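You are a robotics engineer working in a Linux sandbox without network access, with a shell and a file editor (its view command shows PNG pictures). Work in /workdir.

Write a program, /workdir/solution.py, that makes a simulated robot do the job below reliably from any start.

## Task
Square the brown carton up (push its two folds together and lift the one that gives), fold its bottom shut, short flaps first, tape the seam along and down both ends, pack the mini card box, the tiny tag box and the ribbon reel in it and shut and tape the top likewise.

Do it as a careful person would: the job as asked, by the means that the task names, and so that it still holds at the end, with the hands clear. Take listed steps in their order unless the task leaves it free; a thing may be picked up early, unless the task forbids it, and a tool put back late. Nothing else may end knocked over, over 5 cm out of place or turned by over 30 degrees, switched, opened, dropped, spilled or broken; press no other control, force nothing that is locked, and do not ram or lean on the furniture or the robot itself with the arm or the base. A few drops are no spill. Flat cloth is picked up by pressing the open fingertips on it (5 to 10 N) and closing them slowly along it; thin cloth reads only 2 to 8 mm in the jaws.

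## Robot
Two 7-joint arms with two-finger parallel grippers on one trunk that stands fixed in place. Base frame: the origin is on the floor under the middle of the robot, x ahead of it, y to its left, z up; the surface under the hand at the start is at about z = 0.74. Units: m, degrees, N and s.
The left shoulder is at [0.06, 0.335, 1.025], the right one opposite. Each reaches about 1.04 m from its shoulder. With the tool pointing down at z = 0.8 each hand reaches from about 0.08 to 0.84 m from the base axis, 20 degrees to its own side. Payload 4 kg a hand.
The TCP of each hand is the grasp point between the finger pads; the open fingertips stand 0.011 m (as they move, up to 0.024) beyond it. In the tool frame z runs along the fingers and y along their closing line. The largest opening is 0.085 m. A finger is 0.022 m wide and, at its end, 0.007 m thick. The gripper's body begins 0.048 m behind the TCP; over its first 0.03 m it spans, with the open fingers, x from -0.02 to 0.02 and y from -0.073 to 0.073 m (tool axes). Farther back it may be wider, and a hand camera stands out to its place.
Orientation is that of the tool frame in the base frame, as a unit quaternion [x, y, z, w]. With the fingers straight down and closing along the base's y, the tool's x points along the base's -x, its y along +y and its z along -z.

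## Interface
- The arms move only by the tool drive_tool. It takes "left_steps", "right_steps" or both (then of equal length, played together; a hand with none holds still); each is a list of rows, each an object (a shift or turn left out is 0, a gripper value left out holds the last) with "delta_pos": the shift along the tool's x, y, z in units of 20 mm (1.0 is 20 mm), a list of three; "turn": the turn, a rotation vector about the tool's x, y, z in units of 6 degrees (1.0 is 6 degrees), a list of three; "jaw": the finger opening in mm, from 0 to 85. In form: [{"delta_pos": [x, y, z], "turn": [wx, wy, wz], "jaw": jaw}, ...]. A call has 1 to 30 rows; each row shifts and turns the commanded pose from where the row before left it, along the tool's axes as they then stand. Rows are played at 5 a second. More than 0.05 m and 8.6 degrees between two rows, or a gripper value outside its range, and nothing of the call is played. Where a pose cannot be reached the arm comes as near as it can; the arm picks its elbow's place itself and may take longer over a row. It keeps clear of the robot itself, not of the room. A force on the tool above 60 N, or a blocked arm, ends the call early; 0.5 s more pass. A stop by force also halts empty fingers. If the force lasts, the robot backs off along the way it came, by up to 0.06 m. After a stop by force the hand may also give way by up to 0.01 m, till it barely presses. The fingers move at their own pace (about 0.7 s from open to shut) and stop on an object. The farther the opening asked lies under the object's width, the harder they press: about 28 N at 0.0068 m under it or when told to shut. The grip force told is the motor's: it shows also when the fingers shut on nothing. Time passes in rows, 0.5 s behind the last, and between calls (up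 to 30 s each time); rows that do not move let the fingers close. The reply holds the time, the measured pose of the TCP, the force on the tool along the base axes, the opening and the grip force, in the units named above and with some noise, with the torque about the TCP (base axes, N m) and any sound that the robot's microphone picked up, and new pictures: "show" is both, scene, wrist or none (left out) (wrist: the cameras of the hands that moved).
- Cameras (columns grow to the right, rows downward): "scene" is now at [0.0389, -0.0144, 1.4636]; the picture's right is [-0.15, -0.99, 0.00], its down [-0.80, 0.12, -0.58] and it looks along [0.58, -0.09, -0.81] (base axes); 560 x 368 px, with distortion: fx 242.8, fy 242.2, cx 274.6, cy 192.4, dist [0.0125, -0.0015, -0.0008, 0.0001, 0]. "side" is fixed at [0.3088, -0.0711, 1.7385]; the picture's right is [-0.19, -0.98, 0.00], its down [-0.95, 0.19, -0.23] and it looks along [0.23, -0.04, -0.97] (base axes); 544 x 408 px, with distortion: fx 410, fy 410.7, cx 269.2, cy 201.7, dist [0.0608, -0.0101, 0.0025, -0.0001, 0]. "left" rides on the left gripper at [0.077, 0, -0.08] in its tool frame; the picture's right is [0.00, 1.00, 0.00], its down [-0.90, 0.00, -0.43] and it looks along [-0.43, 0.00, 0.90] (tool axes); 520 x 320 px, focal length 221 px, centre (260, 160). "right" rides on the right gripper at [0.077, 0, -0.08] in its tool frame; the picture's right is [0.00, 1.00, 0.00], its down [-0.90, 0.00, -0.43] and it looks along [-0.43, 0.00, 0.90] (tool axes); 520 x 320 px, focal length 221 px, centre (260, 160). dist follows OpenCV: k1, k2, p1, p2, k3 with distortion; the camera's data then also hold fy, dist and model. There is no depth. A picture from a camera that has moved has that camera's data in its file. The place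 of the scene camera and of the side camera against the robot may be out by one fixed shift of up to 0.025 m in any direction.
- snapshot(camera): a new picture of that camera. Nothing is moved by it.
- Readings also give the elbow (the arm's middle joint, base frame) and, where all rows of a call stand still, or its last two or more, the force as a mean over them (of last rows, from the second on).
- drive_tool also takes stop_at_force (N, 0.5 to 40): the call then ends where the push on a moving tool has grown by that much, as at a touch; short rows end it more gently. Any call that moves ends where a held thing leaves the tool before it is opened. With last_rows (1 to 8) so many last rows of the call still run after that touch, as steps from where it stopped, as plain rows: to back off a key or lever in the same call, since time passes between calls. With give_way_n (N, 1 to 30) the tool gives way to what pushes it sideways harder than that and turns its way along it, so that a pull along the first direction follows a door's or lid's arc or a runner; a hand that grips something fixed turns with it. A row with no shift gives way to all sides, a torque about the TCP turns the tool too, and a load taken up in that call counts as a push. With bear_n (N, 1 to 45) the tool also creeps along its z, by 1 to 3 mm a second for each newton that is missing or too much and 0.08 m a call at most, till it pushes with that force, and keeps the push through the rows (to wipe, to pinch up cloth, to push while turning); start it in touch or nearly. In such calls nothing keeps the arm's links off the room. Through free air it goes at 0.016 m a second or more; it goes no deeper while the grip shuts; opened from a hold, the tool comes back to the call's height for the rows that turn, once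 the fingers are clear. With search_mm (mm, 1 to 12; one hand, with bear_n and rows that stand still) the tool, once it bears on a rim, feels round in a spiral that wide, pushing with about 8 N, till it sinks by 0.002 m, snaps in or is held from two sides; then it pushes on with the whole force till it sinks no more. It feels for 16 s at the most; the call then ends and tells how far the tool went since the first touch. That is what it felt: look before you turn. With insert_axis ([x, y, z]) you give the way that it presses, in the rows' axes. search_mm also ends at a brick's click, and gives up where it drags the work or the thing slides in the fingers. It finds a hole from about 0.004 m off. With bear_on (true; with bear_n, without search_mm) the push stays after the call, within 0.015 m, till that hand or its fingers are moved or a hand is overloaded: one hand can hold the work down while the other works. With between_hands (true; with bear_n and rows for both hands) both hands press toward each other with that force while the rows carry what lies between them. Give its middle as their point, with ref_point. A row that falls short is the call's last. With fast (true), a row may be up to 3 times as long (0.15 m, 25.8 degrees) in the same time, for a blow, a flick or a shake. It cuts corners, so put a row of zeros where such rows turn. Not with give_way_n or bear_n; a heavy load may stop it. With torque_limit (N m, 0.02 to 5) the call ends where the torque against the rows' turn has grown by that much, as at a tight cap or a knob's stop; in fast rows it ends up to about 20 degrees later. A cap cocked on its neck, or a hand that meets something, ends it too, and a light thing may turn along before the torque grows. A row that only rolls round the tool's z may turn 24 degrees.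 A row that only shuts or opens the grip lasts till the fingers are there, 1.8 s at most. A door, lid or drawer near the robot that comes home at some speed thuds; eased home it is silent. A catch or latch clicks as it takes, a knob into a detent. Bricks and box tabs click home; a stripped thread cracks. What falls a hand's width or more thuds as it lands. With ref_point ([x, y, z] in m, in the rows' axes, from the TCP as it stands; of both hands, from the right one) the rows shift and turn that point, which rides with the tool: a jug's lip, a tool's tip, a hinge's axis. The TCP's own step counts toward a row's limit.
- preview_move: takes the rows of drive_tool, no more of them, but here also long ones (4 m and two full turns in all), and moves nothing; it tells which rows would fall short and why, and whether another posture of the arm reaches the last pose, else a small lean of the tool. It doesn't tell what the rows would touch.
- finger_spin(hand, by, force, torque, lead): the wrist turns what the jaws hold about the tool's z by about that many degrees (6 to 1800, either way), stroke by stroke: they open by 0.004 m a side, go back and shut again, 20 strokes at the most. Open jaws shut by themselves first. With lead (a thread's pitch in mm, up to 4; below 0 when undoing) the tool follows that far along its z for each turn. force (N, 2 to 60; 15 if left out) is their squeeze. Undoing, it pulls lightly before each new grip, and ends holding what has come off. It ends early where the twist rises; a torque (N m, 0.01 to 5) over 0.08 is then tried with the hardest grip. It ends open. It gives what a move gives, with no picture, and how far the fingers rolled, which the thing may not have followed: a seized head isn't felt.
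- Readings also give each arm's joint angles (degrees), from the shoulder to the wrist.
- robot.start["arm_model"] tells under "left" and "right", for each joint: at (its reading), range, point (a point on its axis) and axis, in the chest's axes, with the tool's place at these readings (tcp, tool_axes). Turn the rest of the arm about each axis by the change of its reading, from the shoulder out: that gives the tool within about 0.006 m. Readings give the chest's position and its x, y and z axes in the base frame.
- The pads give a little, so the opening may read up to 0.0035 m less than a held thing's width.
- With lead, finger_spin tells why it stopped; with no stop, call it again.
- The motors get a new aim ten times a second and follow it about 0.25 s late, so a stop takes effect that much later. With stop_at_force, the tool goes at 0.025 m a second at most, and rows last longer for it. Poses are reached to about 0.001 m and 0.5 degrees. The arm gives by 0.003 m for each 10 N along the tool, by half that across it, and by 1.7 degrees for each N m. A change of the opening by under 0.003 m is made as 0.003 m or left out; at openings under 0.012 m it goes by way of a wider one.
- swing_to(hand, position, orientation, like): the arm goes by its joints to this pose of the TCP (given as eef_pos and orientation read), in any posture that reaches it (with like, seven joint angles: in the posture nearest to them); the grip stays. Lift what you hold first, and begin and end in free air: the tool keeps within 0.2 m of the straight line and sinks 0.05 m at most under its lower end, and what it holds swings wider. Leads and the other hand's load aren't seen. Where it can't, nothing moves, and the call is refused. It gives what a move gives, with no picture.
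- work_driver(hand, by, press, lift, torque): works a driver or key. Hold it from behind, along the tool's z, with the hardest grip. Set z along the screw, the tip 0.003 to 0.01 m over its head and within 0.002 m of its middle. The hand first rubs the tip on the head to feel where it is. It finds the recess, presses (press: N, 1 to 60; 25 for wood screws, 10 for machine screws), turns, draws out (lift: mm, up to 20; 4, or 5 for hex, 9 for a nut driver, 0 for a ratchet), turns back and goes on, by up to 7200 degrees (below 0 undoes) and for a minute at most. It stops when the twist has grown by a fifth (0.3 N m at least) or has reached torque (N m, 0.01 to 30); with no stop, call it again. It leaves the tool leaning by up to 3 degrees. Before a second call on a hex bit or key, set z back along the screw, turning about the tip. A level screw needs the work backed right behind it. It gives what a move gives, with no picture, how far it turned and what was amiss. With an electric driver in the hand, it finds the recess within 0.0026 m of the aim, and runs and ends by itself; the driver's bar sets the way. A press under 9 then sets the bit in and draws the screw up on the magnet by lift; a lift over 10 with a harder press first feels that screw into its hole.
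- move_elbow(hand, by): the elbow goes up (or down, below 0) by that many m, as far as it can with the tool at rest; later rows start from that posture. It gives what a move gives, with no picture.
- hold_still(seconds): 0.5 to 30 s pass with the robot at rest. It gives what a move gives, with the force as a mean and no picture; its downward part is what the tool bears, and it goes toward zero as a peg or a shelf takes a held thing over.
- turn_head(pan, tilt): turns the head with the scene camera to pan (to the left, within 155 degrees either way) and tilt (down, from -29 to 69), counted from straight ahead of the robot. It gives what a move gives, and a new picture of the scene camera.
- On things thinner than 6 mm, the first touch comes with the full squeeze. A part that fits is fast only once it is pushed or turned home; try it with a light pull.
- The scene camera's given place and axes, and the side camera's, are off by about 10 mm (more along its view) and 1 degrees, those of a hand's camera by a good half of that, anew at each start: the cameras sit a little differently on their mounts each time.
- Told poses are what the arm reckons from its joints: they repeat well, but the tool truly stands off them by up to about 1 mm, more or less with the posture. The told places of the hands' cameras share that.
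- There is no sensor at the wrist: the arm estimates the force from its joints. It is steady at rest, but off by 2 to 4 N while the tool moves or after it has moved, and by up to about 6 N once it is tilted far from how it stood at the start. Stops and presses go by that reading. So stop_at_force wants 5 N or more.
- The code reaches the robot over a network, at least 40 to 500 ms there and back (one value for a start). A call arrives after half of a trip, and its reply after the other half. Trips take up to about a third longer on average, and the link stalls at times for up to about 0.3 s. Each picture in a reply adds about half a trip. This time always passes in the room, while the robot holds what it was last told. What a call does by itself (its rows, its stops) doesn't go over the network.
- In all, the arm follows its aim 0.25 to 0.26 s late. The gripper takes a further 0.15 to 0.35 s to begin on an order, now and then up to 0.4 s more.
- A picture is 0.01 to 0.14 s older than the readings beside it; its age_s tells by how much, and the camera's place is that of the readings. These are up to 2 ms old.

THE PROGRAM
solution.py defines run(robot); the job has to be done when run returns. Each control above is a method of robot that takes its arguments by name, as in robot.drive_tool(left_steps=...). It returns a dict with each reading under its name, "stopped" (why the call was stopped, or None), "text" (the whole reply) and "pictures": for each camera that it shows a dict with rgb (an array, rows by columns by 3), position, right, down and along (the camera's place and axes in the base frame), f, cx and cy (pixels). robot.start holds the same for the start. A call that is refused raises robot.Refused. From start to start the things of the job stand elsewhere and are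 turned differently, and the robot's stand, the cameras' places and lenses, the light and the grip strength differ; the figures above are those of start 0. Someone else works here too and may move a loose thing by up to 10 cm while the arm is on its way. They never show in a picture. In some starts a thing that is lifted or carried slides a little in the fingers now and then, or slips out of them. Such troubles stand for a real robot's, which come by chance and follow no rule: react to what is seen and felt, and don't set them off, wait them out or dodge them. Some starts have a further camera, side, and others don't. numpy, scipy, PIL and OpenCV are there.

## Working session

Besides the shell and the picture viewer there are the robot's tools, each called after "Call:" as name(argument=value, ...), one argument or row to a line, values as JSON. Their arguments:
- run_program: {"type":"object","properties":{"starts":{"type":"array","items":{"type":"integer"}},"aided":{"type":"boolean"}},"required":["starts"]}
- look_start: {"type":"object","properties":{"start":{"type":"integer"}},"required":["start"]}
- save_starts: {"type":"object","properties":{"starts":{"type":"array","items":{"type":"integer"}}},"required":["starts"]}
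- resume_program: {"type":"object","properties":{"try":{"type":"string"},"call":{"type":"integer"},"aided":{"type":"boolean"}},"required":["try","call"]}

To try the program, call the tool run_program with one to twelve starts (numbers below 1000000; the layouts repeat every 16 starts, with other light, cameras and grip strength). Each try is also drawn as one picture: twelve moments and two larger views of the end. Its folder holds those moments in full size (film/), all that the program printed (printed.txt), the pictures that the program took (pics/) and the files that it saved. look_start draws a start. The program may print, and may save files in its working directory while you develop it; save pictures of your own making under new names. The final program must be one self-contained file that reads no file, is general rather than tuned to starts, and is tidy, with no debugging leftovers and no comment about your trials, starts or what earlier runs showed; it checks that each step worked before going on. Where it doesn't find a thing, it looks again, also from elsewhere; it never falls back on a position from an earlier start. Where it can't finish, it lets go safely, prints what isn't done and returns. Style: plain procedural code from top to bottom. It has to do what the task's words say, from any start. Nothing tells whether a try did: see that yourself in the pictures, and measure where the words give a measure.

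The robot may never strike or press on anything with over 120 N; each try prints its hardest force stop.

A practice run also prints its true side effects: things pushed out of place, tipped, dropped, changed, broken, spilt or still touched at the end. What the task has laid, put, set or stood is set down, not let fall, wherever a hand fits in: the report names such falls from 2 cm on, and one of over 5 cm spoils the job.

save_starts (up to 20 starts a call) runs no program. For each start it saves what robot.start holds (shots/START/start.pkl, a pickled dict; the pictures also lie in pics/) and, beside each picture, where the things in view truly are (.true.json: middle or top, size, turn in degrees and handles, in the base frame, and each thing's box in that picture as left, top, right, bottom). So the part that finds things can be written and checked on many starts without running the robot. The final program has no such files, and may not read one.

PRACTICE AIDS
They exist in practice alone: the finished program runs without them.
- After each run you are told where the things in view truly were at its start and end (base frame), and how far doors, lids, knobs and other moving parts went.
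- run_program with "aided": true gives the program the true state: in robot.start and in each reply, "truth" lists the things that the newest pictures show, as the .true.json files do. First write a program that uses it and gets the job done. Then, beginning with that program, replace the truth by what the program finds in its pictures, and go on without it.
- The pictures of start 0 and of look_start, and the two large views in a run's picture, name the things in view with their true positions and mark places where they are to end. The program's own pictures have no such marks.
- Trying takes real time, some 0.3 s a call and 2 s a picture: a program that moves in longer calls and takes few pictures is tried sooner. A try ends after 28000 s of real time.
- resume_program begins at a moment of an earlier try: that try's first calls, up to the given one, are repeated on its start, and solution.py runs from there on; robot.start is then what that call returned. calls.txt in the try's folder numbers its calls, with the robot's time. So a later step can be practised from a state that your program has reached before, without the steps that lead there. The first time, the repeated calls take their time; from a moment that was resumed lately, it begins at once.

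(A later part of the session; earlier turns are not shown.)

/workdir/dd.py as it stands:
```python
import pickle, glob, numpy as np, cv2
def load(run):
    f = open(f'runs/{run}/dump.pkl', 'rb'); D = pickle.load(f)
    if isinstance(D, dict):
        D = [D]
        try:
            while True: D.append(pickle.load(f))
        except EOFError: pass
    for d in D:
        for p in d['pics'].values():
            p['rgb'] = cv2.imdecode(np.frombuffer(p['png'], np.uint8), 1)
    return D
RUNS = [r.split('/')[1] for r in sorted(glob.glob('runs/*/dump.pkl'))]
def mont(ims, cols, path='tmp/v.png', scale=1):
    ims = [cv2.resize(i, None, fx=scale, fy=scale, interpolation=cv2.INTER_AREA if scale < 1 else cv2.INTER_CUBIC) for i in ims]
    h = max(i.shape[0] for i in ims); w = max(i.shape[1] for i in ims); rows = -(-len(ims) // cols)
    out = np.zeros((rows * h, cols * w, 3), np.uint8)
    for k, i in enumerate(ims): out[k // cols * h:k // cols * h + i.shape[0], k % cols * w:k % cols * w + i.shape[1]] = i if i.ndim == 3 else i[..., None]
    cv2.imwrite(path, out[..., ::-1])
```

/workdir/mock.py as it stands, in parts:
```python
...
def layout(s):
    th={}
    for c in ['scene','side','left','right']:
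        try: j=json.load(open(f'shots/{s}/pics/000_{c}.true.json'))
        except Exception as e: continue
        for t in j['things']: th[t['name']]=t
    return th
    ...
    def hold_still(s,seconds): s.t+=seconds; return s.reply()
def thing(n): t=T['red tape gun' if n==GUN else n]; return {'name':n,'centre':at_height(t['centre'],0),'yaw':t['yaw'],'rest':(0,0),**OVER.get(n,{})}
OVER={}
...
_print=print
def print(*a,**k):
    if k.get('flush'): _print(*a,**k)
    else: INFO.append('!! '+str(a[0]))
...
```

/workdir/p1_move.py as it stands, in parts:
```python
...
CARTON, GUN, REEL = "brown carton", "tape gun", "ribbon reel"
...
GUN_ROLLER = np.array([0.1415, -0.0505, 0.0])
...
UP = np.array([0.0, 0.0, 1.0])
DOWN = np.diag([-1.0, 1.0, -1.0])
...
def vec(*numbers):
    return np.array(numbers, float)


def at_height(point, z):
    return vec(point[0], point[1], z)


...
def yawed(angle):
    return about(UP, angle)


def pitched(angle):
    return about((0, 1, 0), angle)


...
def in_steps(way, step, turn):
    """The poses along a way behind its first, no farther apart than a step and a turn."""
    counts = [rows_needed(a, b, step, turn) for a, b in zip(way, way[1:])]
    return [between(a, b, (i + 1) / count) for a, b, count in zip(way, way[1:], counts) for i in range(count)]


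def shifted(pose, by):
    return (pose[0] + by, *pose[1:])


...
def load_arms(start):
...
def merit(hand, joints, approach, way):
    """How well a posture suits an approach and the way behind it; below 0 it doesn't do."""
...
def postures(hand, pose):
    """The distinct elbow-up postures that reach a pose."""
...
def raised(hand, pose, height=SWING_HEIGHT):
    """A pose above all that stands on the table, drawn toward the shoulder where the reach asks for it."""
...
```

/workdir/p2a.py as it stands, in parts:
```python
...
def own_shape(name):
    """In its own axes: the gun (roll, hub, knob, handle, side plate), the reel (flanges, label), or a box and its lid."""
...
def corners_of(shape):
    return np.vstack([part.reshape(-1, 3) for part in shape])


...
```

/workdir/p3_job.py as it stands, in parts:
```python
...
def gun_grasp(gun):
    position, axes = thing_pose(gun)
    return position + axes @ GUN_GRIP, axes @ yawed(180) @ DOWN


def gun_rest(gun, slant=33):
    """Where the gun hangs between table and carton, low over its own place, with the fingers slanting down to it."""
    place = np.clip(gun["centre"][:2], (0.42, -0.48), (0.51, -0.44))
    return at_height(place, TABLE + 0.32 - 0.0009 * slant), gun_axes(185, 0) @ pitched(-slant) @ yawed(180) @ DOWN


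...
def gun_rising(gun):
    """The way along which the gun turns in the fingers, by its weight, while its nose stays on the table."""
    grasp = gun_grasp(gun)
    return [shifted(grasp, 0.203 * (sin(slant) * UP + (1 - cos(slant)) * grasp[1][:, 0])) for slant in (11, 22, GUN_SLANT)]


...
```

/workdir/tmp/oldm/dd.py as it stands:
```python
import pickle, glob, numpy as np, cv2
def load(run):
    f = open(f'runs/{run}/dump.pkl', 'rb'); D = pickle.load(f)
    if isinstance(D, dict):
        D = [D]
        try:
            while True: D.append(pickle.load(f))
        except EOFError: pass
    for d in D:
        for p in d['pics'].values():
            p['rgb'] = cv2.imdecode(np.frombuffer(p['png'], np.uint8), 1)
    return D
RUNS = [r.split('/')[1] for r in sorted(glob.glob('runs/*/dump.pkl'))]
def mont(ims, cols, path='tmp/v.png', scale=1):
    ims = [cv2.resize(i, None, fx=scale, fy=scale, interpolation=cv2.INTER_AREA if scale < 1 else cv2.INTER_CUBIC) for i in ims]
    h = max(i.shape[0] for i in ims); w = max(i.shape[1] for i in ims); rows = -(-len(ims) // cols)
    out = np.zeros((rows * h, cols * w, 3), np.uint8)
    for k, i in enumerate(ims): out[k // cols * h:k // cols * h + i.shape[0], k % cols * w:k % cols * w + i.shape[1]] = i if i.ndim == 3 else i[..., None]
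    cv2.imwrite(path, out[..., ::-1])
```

```bash
cd /workdir && seg(){ awk -v a=$2 -v b=$3 '{ if (match($0,/#[0-9]+/)) n=substr($0,RSTART+1,RLENGTH-1)+0; if (n>=a && n<=b) print }' runs/056_start$1/log.txt | sed -E 's/  +/ /g; s/\[ /[/g; s/ T \[[^]]*\]//' | cut -c1-165; }; seg 420 166 198; echo; seg 424 500 540
```

```text
>> #166 t592 box inv [0.482 -0.203] y201 a87 [90 92 51 52] s0.34 d [-1 0] -0 | e [0 0] -0 0 bb=53 bt=2 fb=52 lb=92 rb=90
>> == #166 t592 tape_seam
 #167 t598 handy_gun.find_thing.look_at.reach:385 r [0.432 -0.498 1.059] e [0 0 0] 0.0 F [-1 0 0] g85.1 q [-67 19 -58 90 18 76 -17]
>> #168 tape gun s0.39 m0.72 [0.449 -0.507] y23 r[0. 0.] e [1 0] 0
 #169 t604 take_gun.reach:385 r [0.407 -0.542 0.837] e [0 1 0] 0.1 F [0 0 -1] g50.0 q [-67 42 -54 110 44 52 13]
>> again s0.41
 #171 t608 take_gun.grip:1536 r [0.407 -0.542 0.767] e [0 1 0] 0.1 F [0 -1 0] g50.0 q [-62 49 -46 113 54 43 6]
 #172 t610 take_gun.grip.set_jaws:332 r [0.407 -0.543 0.767] e [0 0 0] 0.2 F [0 -1 0] g22.0 q [-62 49 -46 113 54 42 6]
 #174 t615 .take_gun:1710 r [0.438 -0.528 0.88 ] e [-1 1 -1] 0.1 F [-1 0 -6] g22.0 q [-64 40 -57 103 40 59 15]
 #175 t616 take_gun.set_jaws:332 r [0.438 -0.529 0.881] e [-1 0 0] 0.1 F [-1 -1 -6] g22.0 q [-64 40 -57 103 39 59 15]
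 #177 t624 .take_gun:1713 r [0.448 -0.48 1.031] e [-1 1 0] 0.4 F [1 -1 -4] g27.3 q [-65 51 -43 69 -15 102 -60]
>> #178 held s0.13 None ?
>> !!! #178 tape_seam: the gun has shifted in the fingers
 #179 t628 .withdraw:1988 r [0.448 -0.48 1.09 ] e [0 0 -1] 0.6 F [2 -1 -10] g22.0 q [-64 48 -43 63 -19 109 -64]
 #181 t635 withdraw.put_gun_back:1720 r [0.44 -0.53 0.921] e [1 0 0] 1.3 F [-1 0 -2] g22.0 q [-66 37 -60 101 36 63 17]
 #182 t640 withdraw.put_gun_back:1721 r [0.41 -0.544 0.771] e [3 -1 2] 0.3 F [-1 -1 5] g22.0 q [-62 48 -46 112 53 43 7]
 #183 t642 withdraw.put_gun_back.let_go.set_jaws:332 r [0.41 -0.544 0.772] e [3 -1 3] 0.6 F [0 0 -2] g50.4 q [-61 48 -46 112 53 44 7]
 #185 t645 withdraw.put_gun_back:1723 r [0.408 -0.544 0.886] e [1 -1 -1] 0.5 F [0 0 -2] g50.4 q [-70 38 -59 107 39 58 18]
 #186 t648 withdraw.put_gun_back.find_thing.look_at.reach:385 r [0.432 -0.499 1.059] e [1 0 0] 0.3 F [0 -1 -1] g85.1 q [-67 19 -58 90 17 76 -16]
>> #187 tape gun s0.43 m0.82 [0.531 -0.473] y24 r[0. 0.] e [0 0] 1
 #188 t653 withdraw.put_gun_back.find_thing.park.reach:385 l [0.36 0.3 1.092] e [0 0 2] 0.1 F [1 -1 -1] g85.1 q [7 -1 1 99 0 82 40]
 #189 t654 withdraw.put_gun_back.find_thing.park.reach.settle:340 l [0.36 0.3 1.089] e [0 0 -1] 0.2 F [1 -1 1] g85.1 q [7 -1 1 100 0 82 40]
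 #190 t656 withdraw.put_gun_back.find_thing.park.reach:385 r [0.36 -0.6 1.089] e [0 0 -1] 0.6 F [-1 0 -2] g85.1 q [-85 22 -63 83 20 86 23]
 #192 t661 withdraw.put_gun_back.find_thing.look_at.reach:385 r [0.471 -0.448 1.055] e [0 1 0] 0.5 F [0 -2 -2] g85.1 q [-63 17 -61 95 19 66 -17]
>> #193 tape gun s0.39 m0.75 [0.532 -0.472] y24 r[0. 0.] e [1 1] 1
 #194 t665 find_box.find_box.park.reach:385 r [0.36 -0.6 1.09] e [0 0 -1] 0.6 F [0 1 0] g85.1 q [-85 22 -62 83 20 86 23]
 #195 t669 find_box.find_box.reach:385 l [0.448 -0.074 1.1 ] e [1 -1 -1] 0.4 F [0 1 1] g85.1 q [21 16 -16 90 -23 49 51]
>> #197 t669 box inv [0.483 -0.203] y201 a87 [91 93 50 52] s0.33 d [0 0] -0 | e [0 -1] -0 0 bb=53 bt=2 fb=52 lb=92 rb=90
 #198 t674 handy_gun.find_thing.look_at.reach:385 r [0.473 -0.454 1.053] e [1 1 0] 0.3 F [1 -1 0] g85.1 q [-64 17 -60 96 19 64 -17]

 #500 t1452 put_gun_back.find_thing.look_at.reach:385 r [0.478 -0.33 1.058] e [1 1 -1] 0.4 F [1 -1 1] g84.8 q [-40 18 -54 91 16 73 -15]
 #501 t1453 put_gun_back.find_thing.look_at.reach.settle:340 r [0.477 -0.331 1.059] e [0 0 0] 0.2 F [0 0 0] g84.8 q [-40 18 -54 91 17 74 -15]
>> #502 tape gun s0.42 m0.69 [0.576 -0.308] y18 r[0. 0.] e [0 -1] 0
 #503 t1457 put_gun_back.find_thing.park.reach:388 l [0.449 -0.001 1.09 ] e [-1 0 0] 0.3 F [-2 2 -1] g0.0 q [-37 21 -87 111 29 24 -98]
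 #504 swing put_gun_back.find_thing.park.reach:389 left [-10. -1. -15. 99. -0. 82. 40.] [-25. -0. -30. 99. -0. 82. 40.]
 #505 t1466 put_gun_back.find_thing.park.reach:390 l [0.36 0.3 1.09] e [0 0 0] 0.3 F [-1 2 0] g0.0 q [-25 0 -30 99 0 82 40]
 #506 t1468 put_gun_back.find_thing.park.reach:385 r [0.36 -0.6 1.091] e [1 -1 1] 0.4 F [0 -1 1] g84.8 q [-76 18 -48 82 14 85 29]
 #508 t1476 put_gun_back.find_thing.look_at.reach:385 r [0.471 -0.272 1.059] e [0 0 0] 0.3 F [2 -1 0] g84.8 q [-34 19 -57 90 18 75 -16]
>> #509 tape gun s0.38 m0.80 [0.576 -0.307] y18 r[0. 0.] e [0 0] 0
 #510 t1481 find_box.find_box.park.reach:385 r [0.361 -0.601 1.091] e [1 -1 1] 0.4 F [0 -1 2] g84.8 q [-76 18 -48 82 14 86 29]
 #511 t1482 find_box.find_box.park.reach.settle:340 r [0.361 -0.6 1.09 ] e [1 0 0] 0.4 F [1 -2 2] g84.8 q [-77 18 -48 83 14 85 28]
 #512 swing find_box.find_box.reach:389 left [12. 9. -15. 100. -32. 50. 65.] [11. 9. -16. 100. -31. 50. 64.]
 #513 t1486 find_box.find_box.reach:390 l [0.431 0.002 1.056] e [0 0 0] 0.3 F [-1 2 -1] g85.1 q [11 11 -17 104 -33 45 68]
>> #515 t1486 box upr [0.467 -0.13 ] y216 a92 [90 90 90 90] TAPED s0.28 d [1 -2] -0 | e [-1 1] 1 -0 bb=90 bt=90 fb=90 ft=90 lb=90 lt=90 rb=90 rt=90
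>> == #515 t1486 return_gun
 #516 t1494 return_gun.handy_gun.find_thing.look_at.reach:385 r [0.503 -0.311 1.049] e [1 1 -1] 0.3 F [0 -1 2] g84.8 q [-41 15 -55 97 17 60 -15]
 #517 t1495 return_gun.handy_gun.find_thing.look_at.reach.settle:340 r [0.502 -0.312 1.05 ] e [0 -1 0] 0.3 F [0 -1 1] g84.8 q [-41 15 -55 97 17 60 -14]
>> #518 tape gun s0.42 m0.76 [0.577 -0.308] y18 r[0. 0.] e [1 -1] 0
 #519 t1499 return_gun.take_gun.reach:388 r [0.501 -0.312 1.09 ] e [0 -1 0] 0.1 F [0 -2 1] g84.8 q [-44 14 -58 91 15 67 -13]
 #520 swing return_gun.take_gun.reach:389 right [-34. 34. -64. 69. 30. 93. -4.] [-33. 33. -60. 69. 28. 93. -3.]
 #521 t1503 return_gun.take_gun.reach:390 r [0.532 -0.34 0.837] e [0 0 0] 0.3 F [1 -1 0] g49.9 q [-31 47 -50 97 42 57 -16]
>> again s0.40
 #523 t1507 return_gun.take_gun.grip:1536 r [0.532 -0.34 0.767] e [0 0 0] 0.3 F [1 -1 1] g49.9 q [-28 53 -44 100 48 48 -20]
 #524 t1509 return_gun.take_gun.grip.set_jaws:332 r [0.532 -0.34 0.767] e [0 0 0] 0.3 F [1 -1 2] g21.8 q [-28 53 -44 100 48 48 -20]
 #526 t1514 return_gun.take_gun:1710 r [0.564 -0.33 0.88 ] e [0 0 0] 0.4 F [1 0 -4] g22.1 q [-28 46 -51 87 38 66 -12]
 #527 t1515 return_gun.take_gun.set_jaws:332 r [0.564 -0.33 0.88 ] e [-1 0 -1] 0.2 F [0 0 -4] g22.1 q [-29 46 -51 87 38 65 -12]
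 #529 t1522 return_gun.take_gun:1713 r [0.51 -0.441 1.03 ] e [0 -1 -1] 0.1 F [-1 -3 -3] g22.1 q [-56 54 -42 64 -17 100 -64]
 #530 t1529 return_gun.put_gun_back:1720 r [0.493 -0.352 0.92 ] e [0 0 -1] 0.2 F [1 -1 -3] g22.1 q [-39 36 -56 99 33 63 -10]
 #531 t1534 return_gun.put_gun_back:1721 r [0.461 -0.363 0.771] e [1 0 2] 1.4 F [1 -1 1] g21.8 q [-34 46 -42 115 51 38 -24]
 #532 t1536 return_gun.put_gun_back.let_go.set_jaws:332 r [0.461 -0.363 0.771] e [1 0 2] 1.3 F [1 -2 1] g49.9 q [-34 46 -42 115 51 38 -23]
 #534 t1538 return_gun.put_gun_back:1723 r [0.46 -0.363 0.887] e [1 0 0] 0.3 F [1 -1 0] g49.9 q [-42 36 -56 108 36 56 -11]
 #535 t1540 return_gun.put_gun_back.find_thing.look_at.reach:385 r [0.476 -0.329 1.059] e [0 1 0] 0.2 F [1 0 2] g84.8 q [-44 20 -61 91 20 74 -19]
>> #536 tape gun s0.39 m0.68 [0.507 -0.332] y19 r[0. 0.] e [1 -1] 0
 #537 t1546 find_box.find_box.park.reach:385 r [0.36 -0.6 1.089] e [0 0 -1] 0.4 F [0 0 1] g84.8 q [-84 22 -62 83 19 86 23]
 #538 t1547 find_box.find_box.reach:385 l [0.433 -0. 1.056] e [0 0 0] 0.3 F [-3 2 -1] g85.1 q [11 11 -17 104 -33 45 67]
>> #540 t1547 box upr [0.468 -0.13 ] y216 a92 [90 90 90 90] TAPED s0.28 d [0 0] -0 | e [-1 1] 1 -0 bb=90 bt=90 fb=90 ft=90 lb=90 lt=90 rb=90 rt=90
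```

```bash
cd /workdir && seg(){ awk -v a=$2 -v b=$3 '{ if (match($0,/#[0-9]+/)) n=substr($0,RSTART+1,RLENGTH-1)+0; if (n>=a && n<=b) print }' runs/056_start$1/log.txt | sed -E 's/  +/ /g; s/\[ /[/g; s/ T \[[^]]*\]//' | cut -c1-165; }; seg 424 484 499 | cut -c1-150; python3 - <<'EOF'
import sys; sys.path.insert(0,'/workdir')
from dd import *
ims=[]
for r,calls in (('420',(166,178,187,197)),('424',(448,484,502,515))):
    for d in load('056_start'+r):
        if d['call'] in calls:
            c='scene' if d['tag']=='box' else 'right'
            im=d['pics'][c]['rgb'].copy(); cv2.putText(im,'%s #%d'%(r,d['call']),(5,15),0,.5,(255,0,0),1); ims.append(im); g=d['truth']['red tape gun']; print(r,d['call'],d['tag'],g['centre'],g['yaw'],g.get('tilt'))
mont(ims,4)
EOF
```

```text
>> #484 held s0.35 [-60. -17. -4.] 30 e [-3. 3. -0.]
 #485 t1416 .lay_tape:1819 r [0.247 -0.283 0.972] e [0 0 2] 0.2 F [-2 -2 -3] g22.1 q [-86 60 -64 125 -10 68 4]
 #486 t1417 lay_tape.settle:340 r [0.247 -0.283 0.97 ] e [0 0 0] 0.2 F [-2 -2 -3] g22.1 q [-86 60 -64 125 -10 68 4]
 #487 t1419 .lay_tape:1820 r [0.259 -0.274 0.97 ] e [-3 -2 1] 2.1 F [-9 -8 -2] g22.1 q [-83 59 -64 124 -11 67 2]
 # TEXT heard: rip
>> press 8.4
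 #488 t1419 .lay_tape:1820 r [0.258 -0.274 0.97 ] e [-1 -1 0] 1.7 F [-7 -7 -4] g22.1 q [-83 59 -63 124 -11 66 3]
>> press 6.9
 #489 t1423 .lay_tape:1821 r [0.258 -0.275 0.92 ] e [-2 -1 0] 1.4 F [-8 -6 -1] g22.1 q [-80 65 -58 124 -6 62 6]
 # TEXT heard: rip, rip, snap, rip
 #490 t1424 .lay_tape:1824 r [0.276 -0.261 0.942] e [-1 0 0] 1.1 F [-6 -5 -4] g22.1 q [-75 58 -59 123 -12 63 -3]
 #491 t1426 .lay_tape:1824 r [0.294 -0.248 0.958] e [-1 -1 0] 1.1 F [-6 -7 -3] g22.1 q [-70 53 -59 120 -14 65 -12]
 # TEXT heard: snap
 #492 t1428 .lay_tape:1829 r [0.264 -0.272 0.959] e [1 0 1] 0.4 F [-2 -3 -2] g22.1 q [-76 53 -59 122 -12 68 -8]
 #493 t1432 .lay_tape:1830 r [0.505 -0.44 1.029] e [0 0 -1] 0.3 F [-3 -2 -4] g22.1 q [-55 52 -39 65 -20 100 -62]
 #494 t1433 .lay_tape:1831 l [0.45 -0.001 0.957] e [0 0 0] 0.4 F [-1 1 -1] g0.0 q [3 20 -34 127 41 -7 -110]
 #495 t1440 .put_gun_back:1720 r [0.494 -0.352 0.92 ] e [1 0 0] 0.5 F [2 0 -3] g22.1 q [-37 35 -54 98 32 63 -8]
 #496 t1444 .put_gun_back:1721 r [0.461 -0.363 0.771] e [2 0 2] 2.1 F [0 -1 2] g21.8 q [-32 44 -39 116 48 35 -21]
 #497 t1447 put_gun_back.let_go.set_jaws:332 r [0.462 -0.363 0.771] e [2 0 2] 2.1 F [1 -1 0] g49.9 q [-32 44 -39 116 48 35 -21]
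 #499 t1450 .put_gun_back:1723 r [0.461 -0.363 0.886] e [1 0 -1] 0.2 F [0 0 1] g49.9 q [-38 33 -48 107 30 53 -6]
420 166 box [0.448, -0.507, 0.769] 23.0 0
420 178 held [0.432, -0.471, 0.879] 172.0 93
420 187 gun [0.531, -0.473, 0.769] 23.0 0
420 197 box [0.531, -0.473, 0.769] 23.0 0
424 448 box [0.504, -0.33, 0.769] 18.0 0
424 484 held [0.302, -0.252, 0.97] 36.0 89
424 502 gun [0.576, -0.307, 0.769] 18.0 0
424 515 box [0.576, -0.307, 0.769] 18.0 0
```

View /workdir/tmp/v.png

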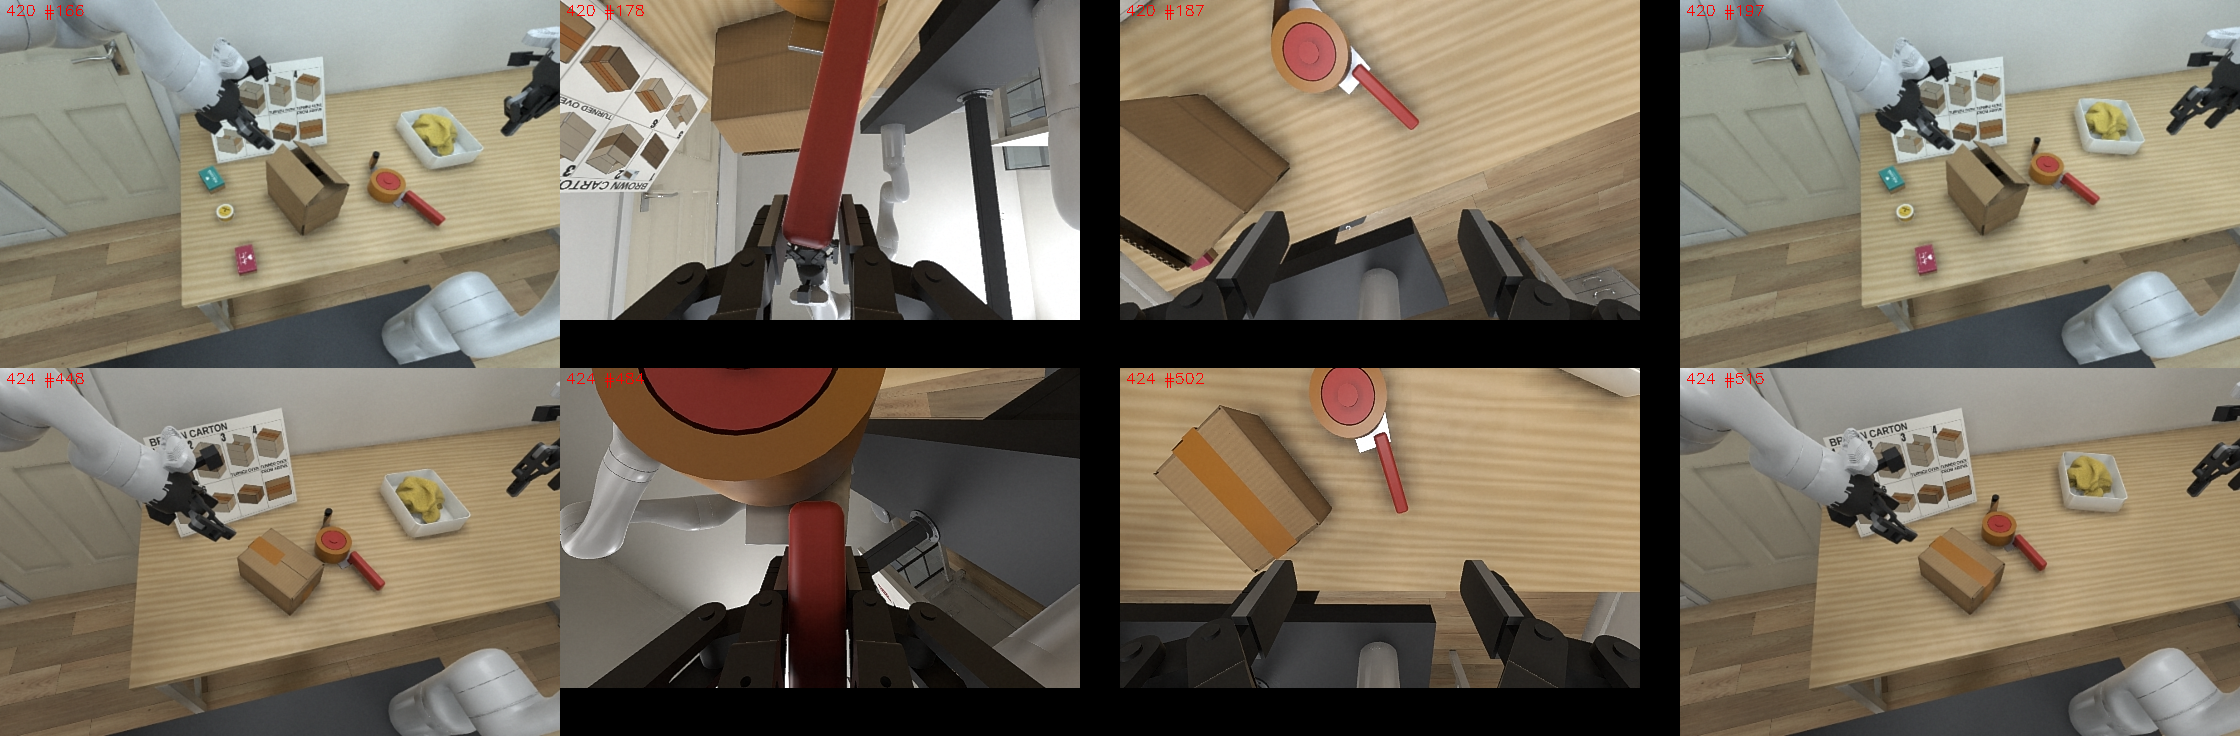

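```bash
cd /workdir && export OMP_NUM_THREADS=1 OPENBLAS_NUM_THREADS=1; cat > m9.py <<'EOF'
import sys
exec(open('mock.py').read().split("if __name__")[0])
LAY={}
for s in range(16):
    T=layout(s); g=T['red tape gun']; LAY[s]={'name':GUN,'centre':at_height(g['centre'],0),'yaw':g['yaw'],'rest':(0,0)}
BASK={0:(.752,-.77),3:(.702,-.77),4:(.652,-.77),5:(.702,-.82),6:(.702,-.82),7:(.602,-.72),8:(.652,-.67),9:(.752,-.77),10:(.602,-.77),13:(.702,-.77),14:(.652,-.82),15:(.702,-.77)}
PLACE={7:((.45,-.12),216),8:((.47,-.14),214),10:((.44,-.16),208),2:((.485,-.175),211)}
start=pickle.load(open('shots/0/start.pkl','rb')); load_arms(start)
pts=np.vstack([corners_of(own_shape(GUN)),[GUN_ROLLER+(dx,dy,dz) for dx in(0,.012) for dy in(-.012,.012) for dz in(-.028,.028)]])
def boxdist(P,c,yaw,h):
    l=np.abs((P-c)@yawed(yaw))-h; return (np.linalg.norm(np.maximum(l,0),axis=1)+np.minimum(l.max(1),0)).min()
def test(leave):
    out=[]
    for s,gun in LAY.items():
        way=[gun_rising(gun)[-1]]+leave(gun); c,yaw=PLACE.get(s,((.49,-.21),204)); db=[];dc=[];dt=[]
        for slid in (0,.088):
            B=[9];C=[];Z=[]
            for p,R in in_steps(way,.01,3)[8:]:
                G=R@DOWN@yawed(180)@pitched(34); P=p+(pts-vec(-.061-slid,-.017,-.004))@G.T
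                if s in BASK: B.append(boxdist(P,vec(*BASK[s],.775),0,(.125,.095,.038)))
                C.append(boxdist(P,vec(*c,.83),yaw,(.099,.071,.10)))
            db.append(min(B)); dc.append(min(C))
        grasp=(*gun_grasp(gun),50); full=[shifted(grasp,.07*UP),grasp,*gun_rising(gun),*leave(gun)]
        m=max([merit('right',q,[raised('right',full[0]),full[0]],full) for q in postures('right',raised('right',full[0]))]+[-9])
        out.append((*db,*dc,m/1000))
    o=np.array(out)*1000; return 'basket %.0f/%.0f(L%d) carton %.0f/%.0f(L%d) merit %s'%(o[:,0].min(),o[:,1].min(),o[:,1].argmin(),o[:,2].min(),o[:,3].min(),o[:,3].argmin(),np.sort(o[:,4])[:5].round())
def mk(h1,dy,dz,sl=80):
    return lambda gun:[shifted(gun_rising(gun)[-1],h1*UP),shifted(gun_rest(gun,sl),vec(0,dy,dz)),gun_rest(gun)]
def f(a): return '%s %s'%(a,test(mk(*a)))
for l in Pool(2).imap(f,[(.085,0,0),(.085,.08,0),(.13,.08,.05),(.13,.11,.05),(.16,.08,.08),(.13,.05,.08),(.13,.10,.05,70),(.15,.10,.07,85)]): _print(l)
EOF
python3 m9.py
```

```text
(0.085, 0, 0) basket 10/-38(L7) carton 51/69(L2) merit [26. 27. 27. 27. 27.]
(0.085, 0.08, 0) basket 34/-16(L7) carton 51/69(L2) merit [26. 27. 27. 27. 27.]
(0.13, 0.08, 0.05) basket 44/-0(L7) carton 51/69(L2) merit [26. 27. 27. 27. 27.]
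(0.13, 0.11, 0.05) basket 44/1(L7) carton 51/69(L2) merit [26. 27. 27. 27. 27.]
(0.16, 0.08, 0.08) basket 44/16(L7) carton 51/69(L2) merit [26. 27. 27. 27. 27.]
(0.13, 0.05, 0.08) basket 44/10(L7) carton 51/69(L2) merit [26. 27. 27. 27. 27.]
(0.13, 0.1, 0.05, 70) basket 44/6(L7) carton 51/69(L2) merit [26. 27. 27. 27. 27.]
(0.15, 0.1, 0.07, 85) basket 44/16(L7) carton 51/69(L2) merit [26. 27. 27. 27. 28.]
```

```bash
cd /workdir; ls; wc -l p*.py; cat m9.py; grep -n "def gun_leaving" -A32 p3_job.py
```

```text
box.py
clr.py
dd.py
devarm.py
devdrop.py
devlog.py
devstage.py
devtape.py
devtest.py
devtruth.py
dry.py
dv.py
e1.py
e2.py
e3.py
e4.py
e5.py
e6.py
e7.py
ed.py
ed2.py
flap.py
flip.py
g1.py
g2.py
g3.py
g4.py
g5.py
g6.py
g7.py
g8.py
g9.py
gun0.py
gun1.py
k1.py
k10.py
k11.py
k2.py
k3.py
k4.py
k5.py
k6.py
k7.py
k8.py
k9.py
kin.py
lg.sh
lib0.py
log.txt
m2.py
m3.py
m4.py
m5.py
m6.py
m7.py
m8.py
m9.py
mk.sh
mk_all.sh
mkt.sh
mock.py
mont.py
off.py
old
p1_move.py
p2_stub.py
p2a.py
p2b.py
p3_job.py
pics
probe.py
rs.py
runs
shots
sl.py
solution.py
sq.py
st.py
start0
summ.py
t1.py
t10.py
t11.py
t12.py
t13.py
t14.py
t2.py
t3.py
t4.py
t5.py
t6.py
t7.py
t8.py
t9.py
tape.py
tape4.py
tmp
tp.py
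v1.py
v2.py
v3.py
v4.py
vdev.py
vt.py
x1.py
   429 p1_move.py
    27 p2_stub.py
   402 p2a.py
   323 p2b.py
   908 p3_job.py
    11 probe.py
  2100 total
import sys
exec(open('mock.py').read().split("if __name__")[0])
LAY={}
for s in range(16):
    T=layout(s); g=T['red tape gun']; LAY[s]={'name':GUN,'centre':at_height(g['centre'],0),'yaw':g['yaw'],'rest':(0,0)}
BASK={0:(.752,-.77),3:(.702,-.77),4:(.652,-.77),5:(.702,-.82),6:(.702,-.82),7:(.602,-.72),8:(.652,-.67),9:(.752,-.77),10:(.602,-.77),13:(.702,-.77),14:(.652,-.82),15:(.702,-.77)}
PLACE={7:((.45,-.12),216),8:((.47,-.14),214),10:((.44,-.16),208),2:((.485,-.175),211)}
start=pickle.load(open('shots/0/start.pkl','rb')); load_arms(start)
pts=np.vstack([corners_of(own_shape(GUN)),[GUN_ROLLER+(dx,dy,dz) for dx in(0,.012) for dy in(-.012,.012) for dz in(-.028,.028)]])
def boxdist(P,c,yaw,h):
    l=np.abs((P-c)@yawed(yaw))-h; return (np.linalg.norm(np.maximum(l,0),axis=1)+np.minimum(l.max(1),0)).min()
def test(leave):
    out=[]
    for s,gun in LAY.items():
        way=[gun_rising(gun)[-1]]+leave(gun); c,yaw=PLACE.get(s,((.49,-.21),204)); db=[];dc=[];dt=[]
        for slid in (0,.088):
            B=[9];C=[];Z=[]
            for p,R in in_steps(way,.01,3)[8:]:
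                G=R@DOWN@yawed(180)@pitched(34); P=p+(pts-vec(-.061-slid,-.017,-.004))@G.T
                if s in BASK: B.append(boxdist(P,vec(*BASK[s],.775),0,(.125,.095,.038)))
                C.append(boxdist(P,vec(*c,.83),yaw,(.099,.071,.10)))
            db.append(min(B)); dc.append(min(C))
        grasp=(*gun_grasp(gun),50); full=[shifted(grasp,.07*UP),grasp,*gun_rising(gun),*leave(gun)]
        m=max([merit('right',q,[raised('right',full[0]),full[0]],full) for q in postures('right',raised('right',full[0]))]+[-9])
        out.append((*db,*dc,m/1000))
    o=np.array(out)*1000; return 'basket %.0f/%.0f(L%d) carton %.0f/%.0f(L%d) merit %s'%(o[:,0].min(),o[:,1].min(),o[:,1].argmin(),o[:,2].min(),o[:,3].min(),o[:,3].argmin(),np.sort(o[:,4])[:5].round())
def mk(h1,dy,dz,sl=80):
    return lambda gun:[shifted(gun_rising(gun)[-1],h1*UP),shifted(gun_rest(gun,sl),vec(0,dy,dz)),gun_rest(gun)]
def f(a): return '%s %s'%(a,test(mk(*a)))
for l in Pool(2).imap(f,[(.085,0,0),(.085,.08,0),(.13,.08,.05),(.13,.11,.05),(.16,.08,.08),(.13,.05,.08),(.13,.10,.05,70),(.15,.10,.07,85)]): _print(l)
453:def gun_leaving(gun):
454-    """The way on from there to the rest."""
455-    return [shifted(gun_rising(gun)[-1], 0.085 * UP), gun_rest(gun, 80), gun_rest(gun)]
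456-
457-
458-def gun_way(gun):
459-    grasp = (*gun_grasp(gun), 50)
460-    return [shifted(grasp, 0.07 * UP), grasp, *gun_rising(gun), *gun_leaving(gun)]
461-
462-
463-def handy(gun, box):
464-    """Whether the gun lies so that it can be taken for taping."""
465-    way = gun_way(gun)
466-    return (lies_flat(gun) and abs(wrapped(gun["yaw"])) < 50 and cramping(way[:5], box) == 0
467-            and off_carton(box, footprint(gun)) > 0.01 and best_posture("right", way)[0] > 2)
468-
469-
470-def slid(gun, goal, share):
471-    """The gun on its way over the table to a goal; at first it hardly turns."""
472-    return {**gun, "centre": goal["centre"] + (gun["centre"] - goal["centre"]) * (1 - share) ** 2,
473-            "yaw": gun["yaw"] + (goal["yaw"] - gun["yaw"]) * share ** 2}
474-
475-
476-def sliding_goal(gun, box, turn):
477-    """The best place near its own to which the gun can be slid while it turns by an angle: its cost, and the gun there."""
478-    home = state.get("gun home", gun)
479-
480-    def cost(goal):
481-        total = 0.15 * np.linalg.norm(goal["centre"] - home["centre"]) + lack(goal["centre"][0], 0.48) / 3
482-        for share in np.linspace(0.125, 1, 8):
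483-            discs = footprint(slid(gun, goal, share))
484-            total += lack(off_carton(box, discs), 0.08 if share == 1 else 0.015)
485-            total += sum(lack(table_room(vec(x, y, 0)), radius - 0.03) for x, y, radius in discs) / 3
```

```bash
cd /workdir; ls runs | tail -30; grep -E "nudge|on edge|drag|blade" runs/056_*/log.txt | cut -c1-200 | head -70
```

```text
054_start323
054_start324
054_start325
054_start326
054_start327
054_start328
054_start329
054_start330
054_start331
054_start332
055_start400
055_start401
055_start403
055_start404
055_start405
055_start406
055_start407
055_start408
055_start410
055_start413
056_start418
056_start420
056_start423
056_start424
056_start425
056_start427
056_start428
056_start429
056_start430
056_start431
runs/056_start418/log.txt: #353 t1150 pack.pack.pick_up.nudge.nudge.reach:385 l [0.627 0.02  0.841] e [0 0 0] 0.1 F [0 0 2] T [0.1 0.2 0.2] g21.6 q [24 42 -8 94 21 17 13]
runs/056_start418/log.txt: #354 t1153 pack.pack.pick_up.nudge.nudge:1901 l [0.627 0.02  0.78 ] e [0 0 0] 0.2 F [ 0 -1  2] T [0.3 0.2 0.1] g21.6 q [26 48 -4 95 21  9 11]
runs/056_start418/log.txt: #355 t1158 pack.pack.pick_up.nudge.nudge:1902 l [0.591 0.083 0.85 ] e [0 0 0] 0.2 F [-1  1  1] T [-0.1 -0.1  0.1] g21.6 q [ 17  36 -11 106  23  12  15]
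runs/056_start418/log.txt:>> #355 nudge ribbon reel [0. 0.] True [0.594 0.057] -> [0.554 0.126]
runs/056_start420/log.txt:>> put on edge ribbon reel 0.0
runs/056_start420/log.txt:>> on edge card [0.547, -0.192, 0.763] y114 t0 | tag [0.441, -0.241, 0.761] y-65 t0 | reel [0.494, 0.041, 0.766] y-90 t90 | tape [0.447, -0.505, 0.769] y23 t0
runs/056_start420/log.txt: #382 t1154 pack.pack.pick_up.nudge.nudge.reach:385 l [0.531 0.03  0.867] e [0 0 0] 0.3 F [-2  2  1] T [-0.4 -0.7 -0.1] g22.4 q [ 31  31  -2 110  -1  11 -32]
runs/056_start420/log.txt: #383 t1157 pack.pack.pick_up.nudge.nudge:1901 l [0.53  0.03  0.807] e [-1  0  0] 0.3 F [-1  2  0] T [-0.1 -0.4 -0.1] g22.4 q [ 31  38  -2 112  -1   2 -32]
runs/056_start420/log.txt: #384 t1160 pack.pack.pick_up.nudge.nudge:1902 l [0.503 0.029 0.877] e [-1  0  0] 0.3 F [ 0  2 -2] T [-0.1 -0.4 -0.2] g22.4 q [ 35  28   1 114  -3  11 -32]
runs/056_start420/log.txt:>> #384 nudge ribbon reel [90. -0.] True [0.495 0.039] -> [0.435 0.038]
runs/056_start423/log.txt:>> put on edge ribbon reel 0.0
runs/056_start423/log.txt:>> on edge card [0.503, -0.094, 0.763] y127 t0 | tag [0.412, -0.161, 0.761] y-54 t0 | reel [0.529, 0.153, 0.766] y-90 t90 | tape [0.412, -0.48, 0.769] y-19 t0
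runs/056_start423/log.txt: #330 t1084 pack.pack.pick_up.nudge.nudge.reach:385 l [0.562 0.138 0.866] e [0 0 0] 0.1 F [ 0  0 -1] T [-0.1 -0.1  0. ] g22.4 q [ 20  29  -1 114   3   8 -23]
runs/056_start423/log.txt: #331 t1087 pack.pack.pick_up.nudge.nudge:1901 l [0.562 0.139 0.807] e [0 0 0] 0.1 F [1 1 1] T [-0.2  0.2 -0. ] g22.4 q [ 20  37   0 117   2  -2 -23]
runs/056_start423/log.txt: #332 t1091 pack.pack.pick_up.nudge.nudge:1902 l [0.535 0.139 0.876] e [0 0 0] 0.2 F [ 0  0 -2] T [-0.2 -0.2 -0.1] g22.4 q [ 22  26   1 118   1   8 -23]
runs/056_start423/log.txt:>> #332 nudge ribbon reel [88.  0.] True [0.528 0.151] -> [0.468 0.151]
runs/056_start424/log.txt:>> #309 nudge ribbon reel [0. 0.] False [0.29  0.119] -> [0.29  0.119]
runs/056_start424/log.txt:>> #309 drag ribbon reel [0.29  0.119] [0. 0.] -> [0.359 0.061]
runs/056_start424/log.txt: #310 t921 pack.pack.pick_up.drag.drag.reach:385 l [0.29  0.119 0.859] e [0 0 0] 0.4 F [-2  1  0] T [-0.1 -0.1 -0.1] g20.5 q [ 34  19 -11 126   6  36 -49]
runs/056_start424/log.txt: #311 t924 pack.pack.pick_up.drag.drag:1569 l [0.289 0.12  0.79 ] e [-1  1 16] 0.3 F [-2  2  2] T [ 0.1 -0.4  0.1] g20.5 q [ 37  29  -7 131  10  21 -53]
runs/056_start424/log.txt: #312 t928 pack.pack.pick_up.drag.drag:1571 l [0.359 0.06  0.787] e [ 0 -1  0] 0.4 F [-2  2  0] T [-0.1 -0.2  0.2] g20.5 q [ 36  36  -8 114   9  30 -50]
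runs/056_start424/log.txt: #313 t929 pack.pack.pick_up.drag.drag:1572 l [0.36  0.06  0.859] e [1 0 0] 0.4 F [-1  1 -1] T [0.1 0.  0. ] g20.5 q [ 34  27 -10 110   6  42 -48]
runs/056_start425/log.txt:>> put on edge ribbon reel 0.0
runs/056_start425/log.txt:>> on edge card [0.544, -0.194, 0.763] y114 t0 | tag [0.441, -0.244, 0.761] y114 t0 | reel [0.612, 0.065, 0.766] y120 t90 | tape [0.564, -0.507, 0.769] y15 t0
runs/056_start425/log.txt: #339 t1003 pack.pack.pick_up.nudge.nudge.reach:385 l [0.655 0.076 0.87 ] e [ 0  0 -2] 0.2 F [-2  2  0] T [-0.3 -0.3  0.1] g22.4 q [ 24  39   3  92 -11  21 -44]
runs/056_start425/log.txt: #340 t1004 pack.pack.pick_up.nudge.nudge.reach.settle:340 l [0.655 0.076 0.872] e [0 0 1] 0.4 F [-2  1 -1] T [-0.2 -0.5 -0. ] g22.4 q [ 24  39   3  92 -11  22 -43]
runs/056_start425/log.txt: #341 t1007 pack.pack.pick_up.nudge.nudge:1901 l [0.656 0.077 0.812] e [0 1 1] 0.4 F [-2  2  1] T [-0.2 -0.3 -0.1] g22.4 q [ 22  45   1  94 -12  13 -42]
runs/056_start425/log.txt: #342 t1010 pack.pack.pick_up.nudge.nudge:1902 l [0.632 0.063 0.882] e [0 1 1] 0.4 F [-1  1 -1] T [-0.3 -0.3 -0.1] g22.4 q [ 28  36   5  95 -12  21 -45]
runs/056_start425/log.txt:>> #342 nudge ribbon reel [96. -2.] True [0.619 0.061] -> [0.567 0.03 ]
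runs/056_start427/log.txt:>> put on edge tiny tag box 0.0
runs/056_start427/log.txt:>> on edge card [0.543, -0.193, 0.763] y-65 t0 | tag [0.624, 0.082, 0.765] y-177 t90 | reel [0.635, -0.028, 0.753] y131 t0 | tape [0.571, -0.516, 0.769] y-5 t0
runs/056_start428/log.txt: #325 t1075 pack.pack.pick_up.nudge.nudge.reach:385 l [0.699 0.146 0.841] e [0 0 0] 0.2 F [0 0 1] T [ 0.  -0.2  0.1] g21.5 q [ 13  44  -3  89   0  19 -44]
runs/056_start428/log.txt: #326 t1078 pack.pack.pick_up.nudge.nudge:1901 l [0.698 0.146 0.781] e [ 0  0 -1] 0.3 F [ 0 -1  2] T [ 0.3 -0.1  0.4] g21.5 q [ 13  50  -3  91  -1  12 -44]
runs/056_start428/log.txt: #327 t1083 pack.pack.pick_up.nudge.nudge:1902 l [0.636 0.111 0.85 ] e [-1  1 -1] 0.3 F [-1  0  1] T [ 0.  -0.4  0.1] g21.5 q [ 23  38   3 100  -4  15 -48]
runs/056_start428/log.txt:>> #327 nudge ribbon reel [0. 0.] True [0.651 0.127] -> [0.582 0.087]
runs/056_start429/log.txt:>> put on edge ribbon reel None
runs/056_start430/log.txt:>> put on edge tiny tag box 0.0
runs/056_start430/log.txt:>> on edge card [0.543, -0.193, 0.763] y115 t0 | tag [0.344, 0.06, 0.765] y-54 t90 | reel [0.451, 0.032, 0.753] y25 t0 | tape [0.511, -0.551, 0.769] y7 t0
runs/056_start431/log.txt: #384 t1134 pack.pack.pick_up.nudge.nudge.reach:385 l [0.723 0.1   0.839] e [-1  0  0] 0.2 F [ 0  0 -1] T [-0.  -0.1  0.2] g21.7 q [ 16  48  -5  81   7  23 -24]
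runs/056_start431/log.txt: #385 t1137 pack.pack.pick_up.nudge.nudge:1901 l [0.724 0.1   0.78 ] e [0 0 0] 0.2 F [0 0 0] T [-0.  -0.   0.2] g21.7 q [ 17  53  -4  82   7  16 -24]
runs/056_start431/log.txt: #386 t1142 pack.pack.pick_up.nudge.nudge:1902 l [0.651 0.101 0.85 ] e [-1  0  1] 0.2 F [0 2 0] T [-0.1 -0.2 -0.1] g21.7 q [ 20  40  -1  96   5  16 -26]
runs/056_start431/log.txt:>> #386 nudge ribbon reel [0. 0.] True [0.676 0.113] -> [0.596 0.113]
```

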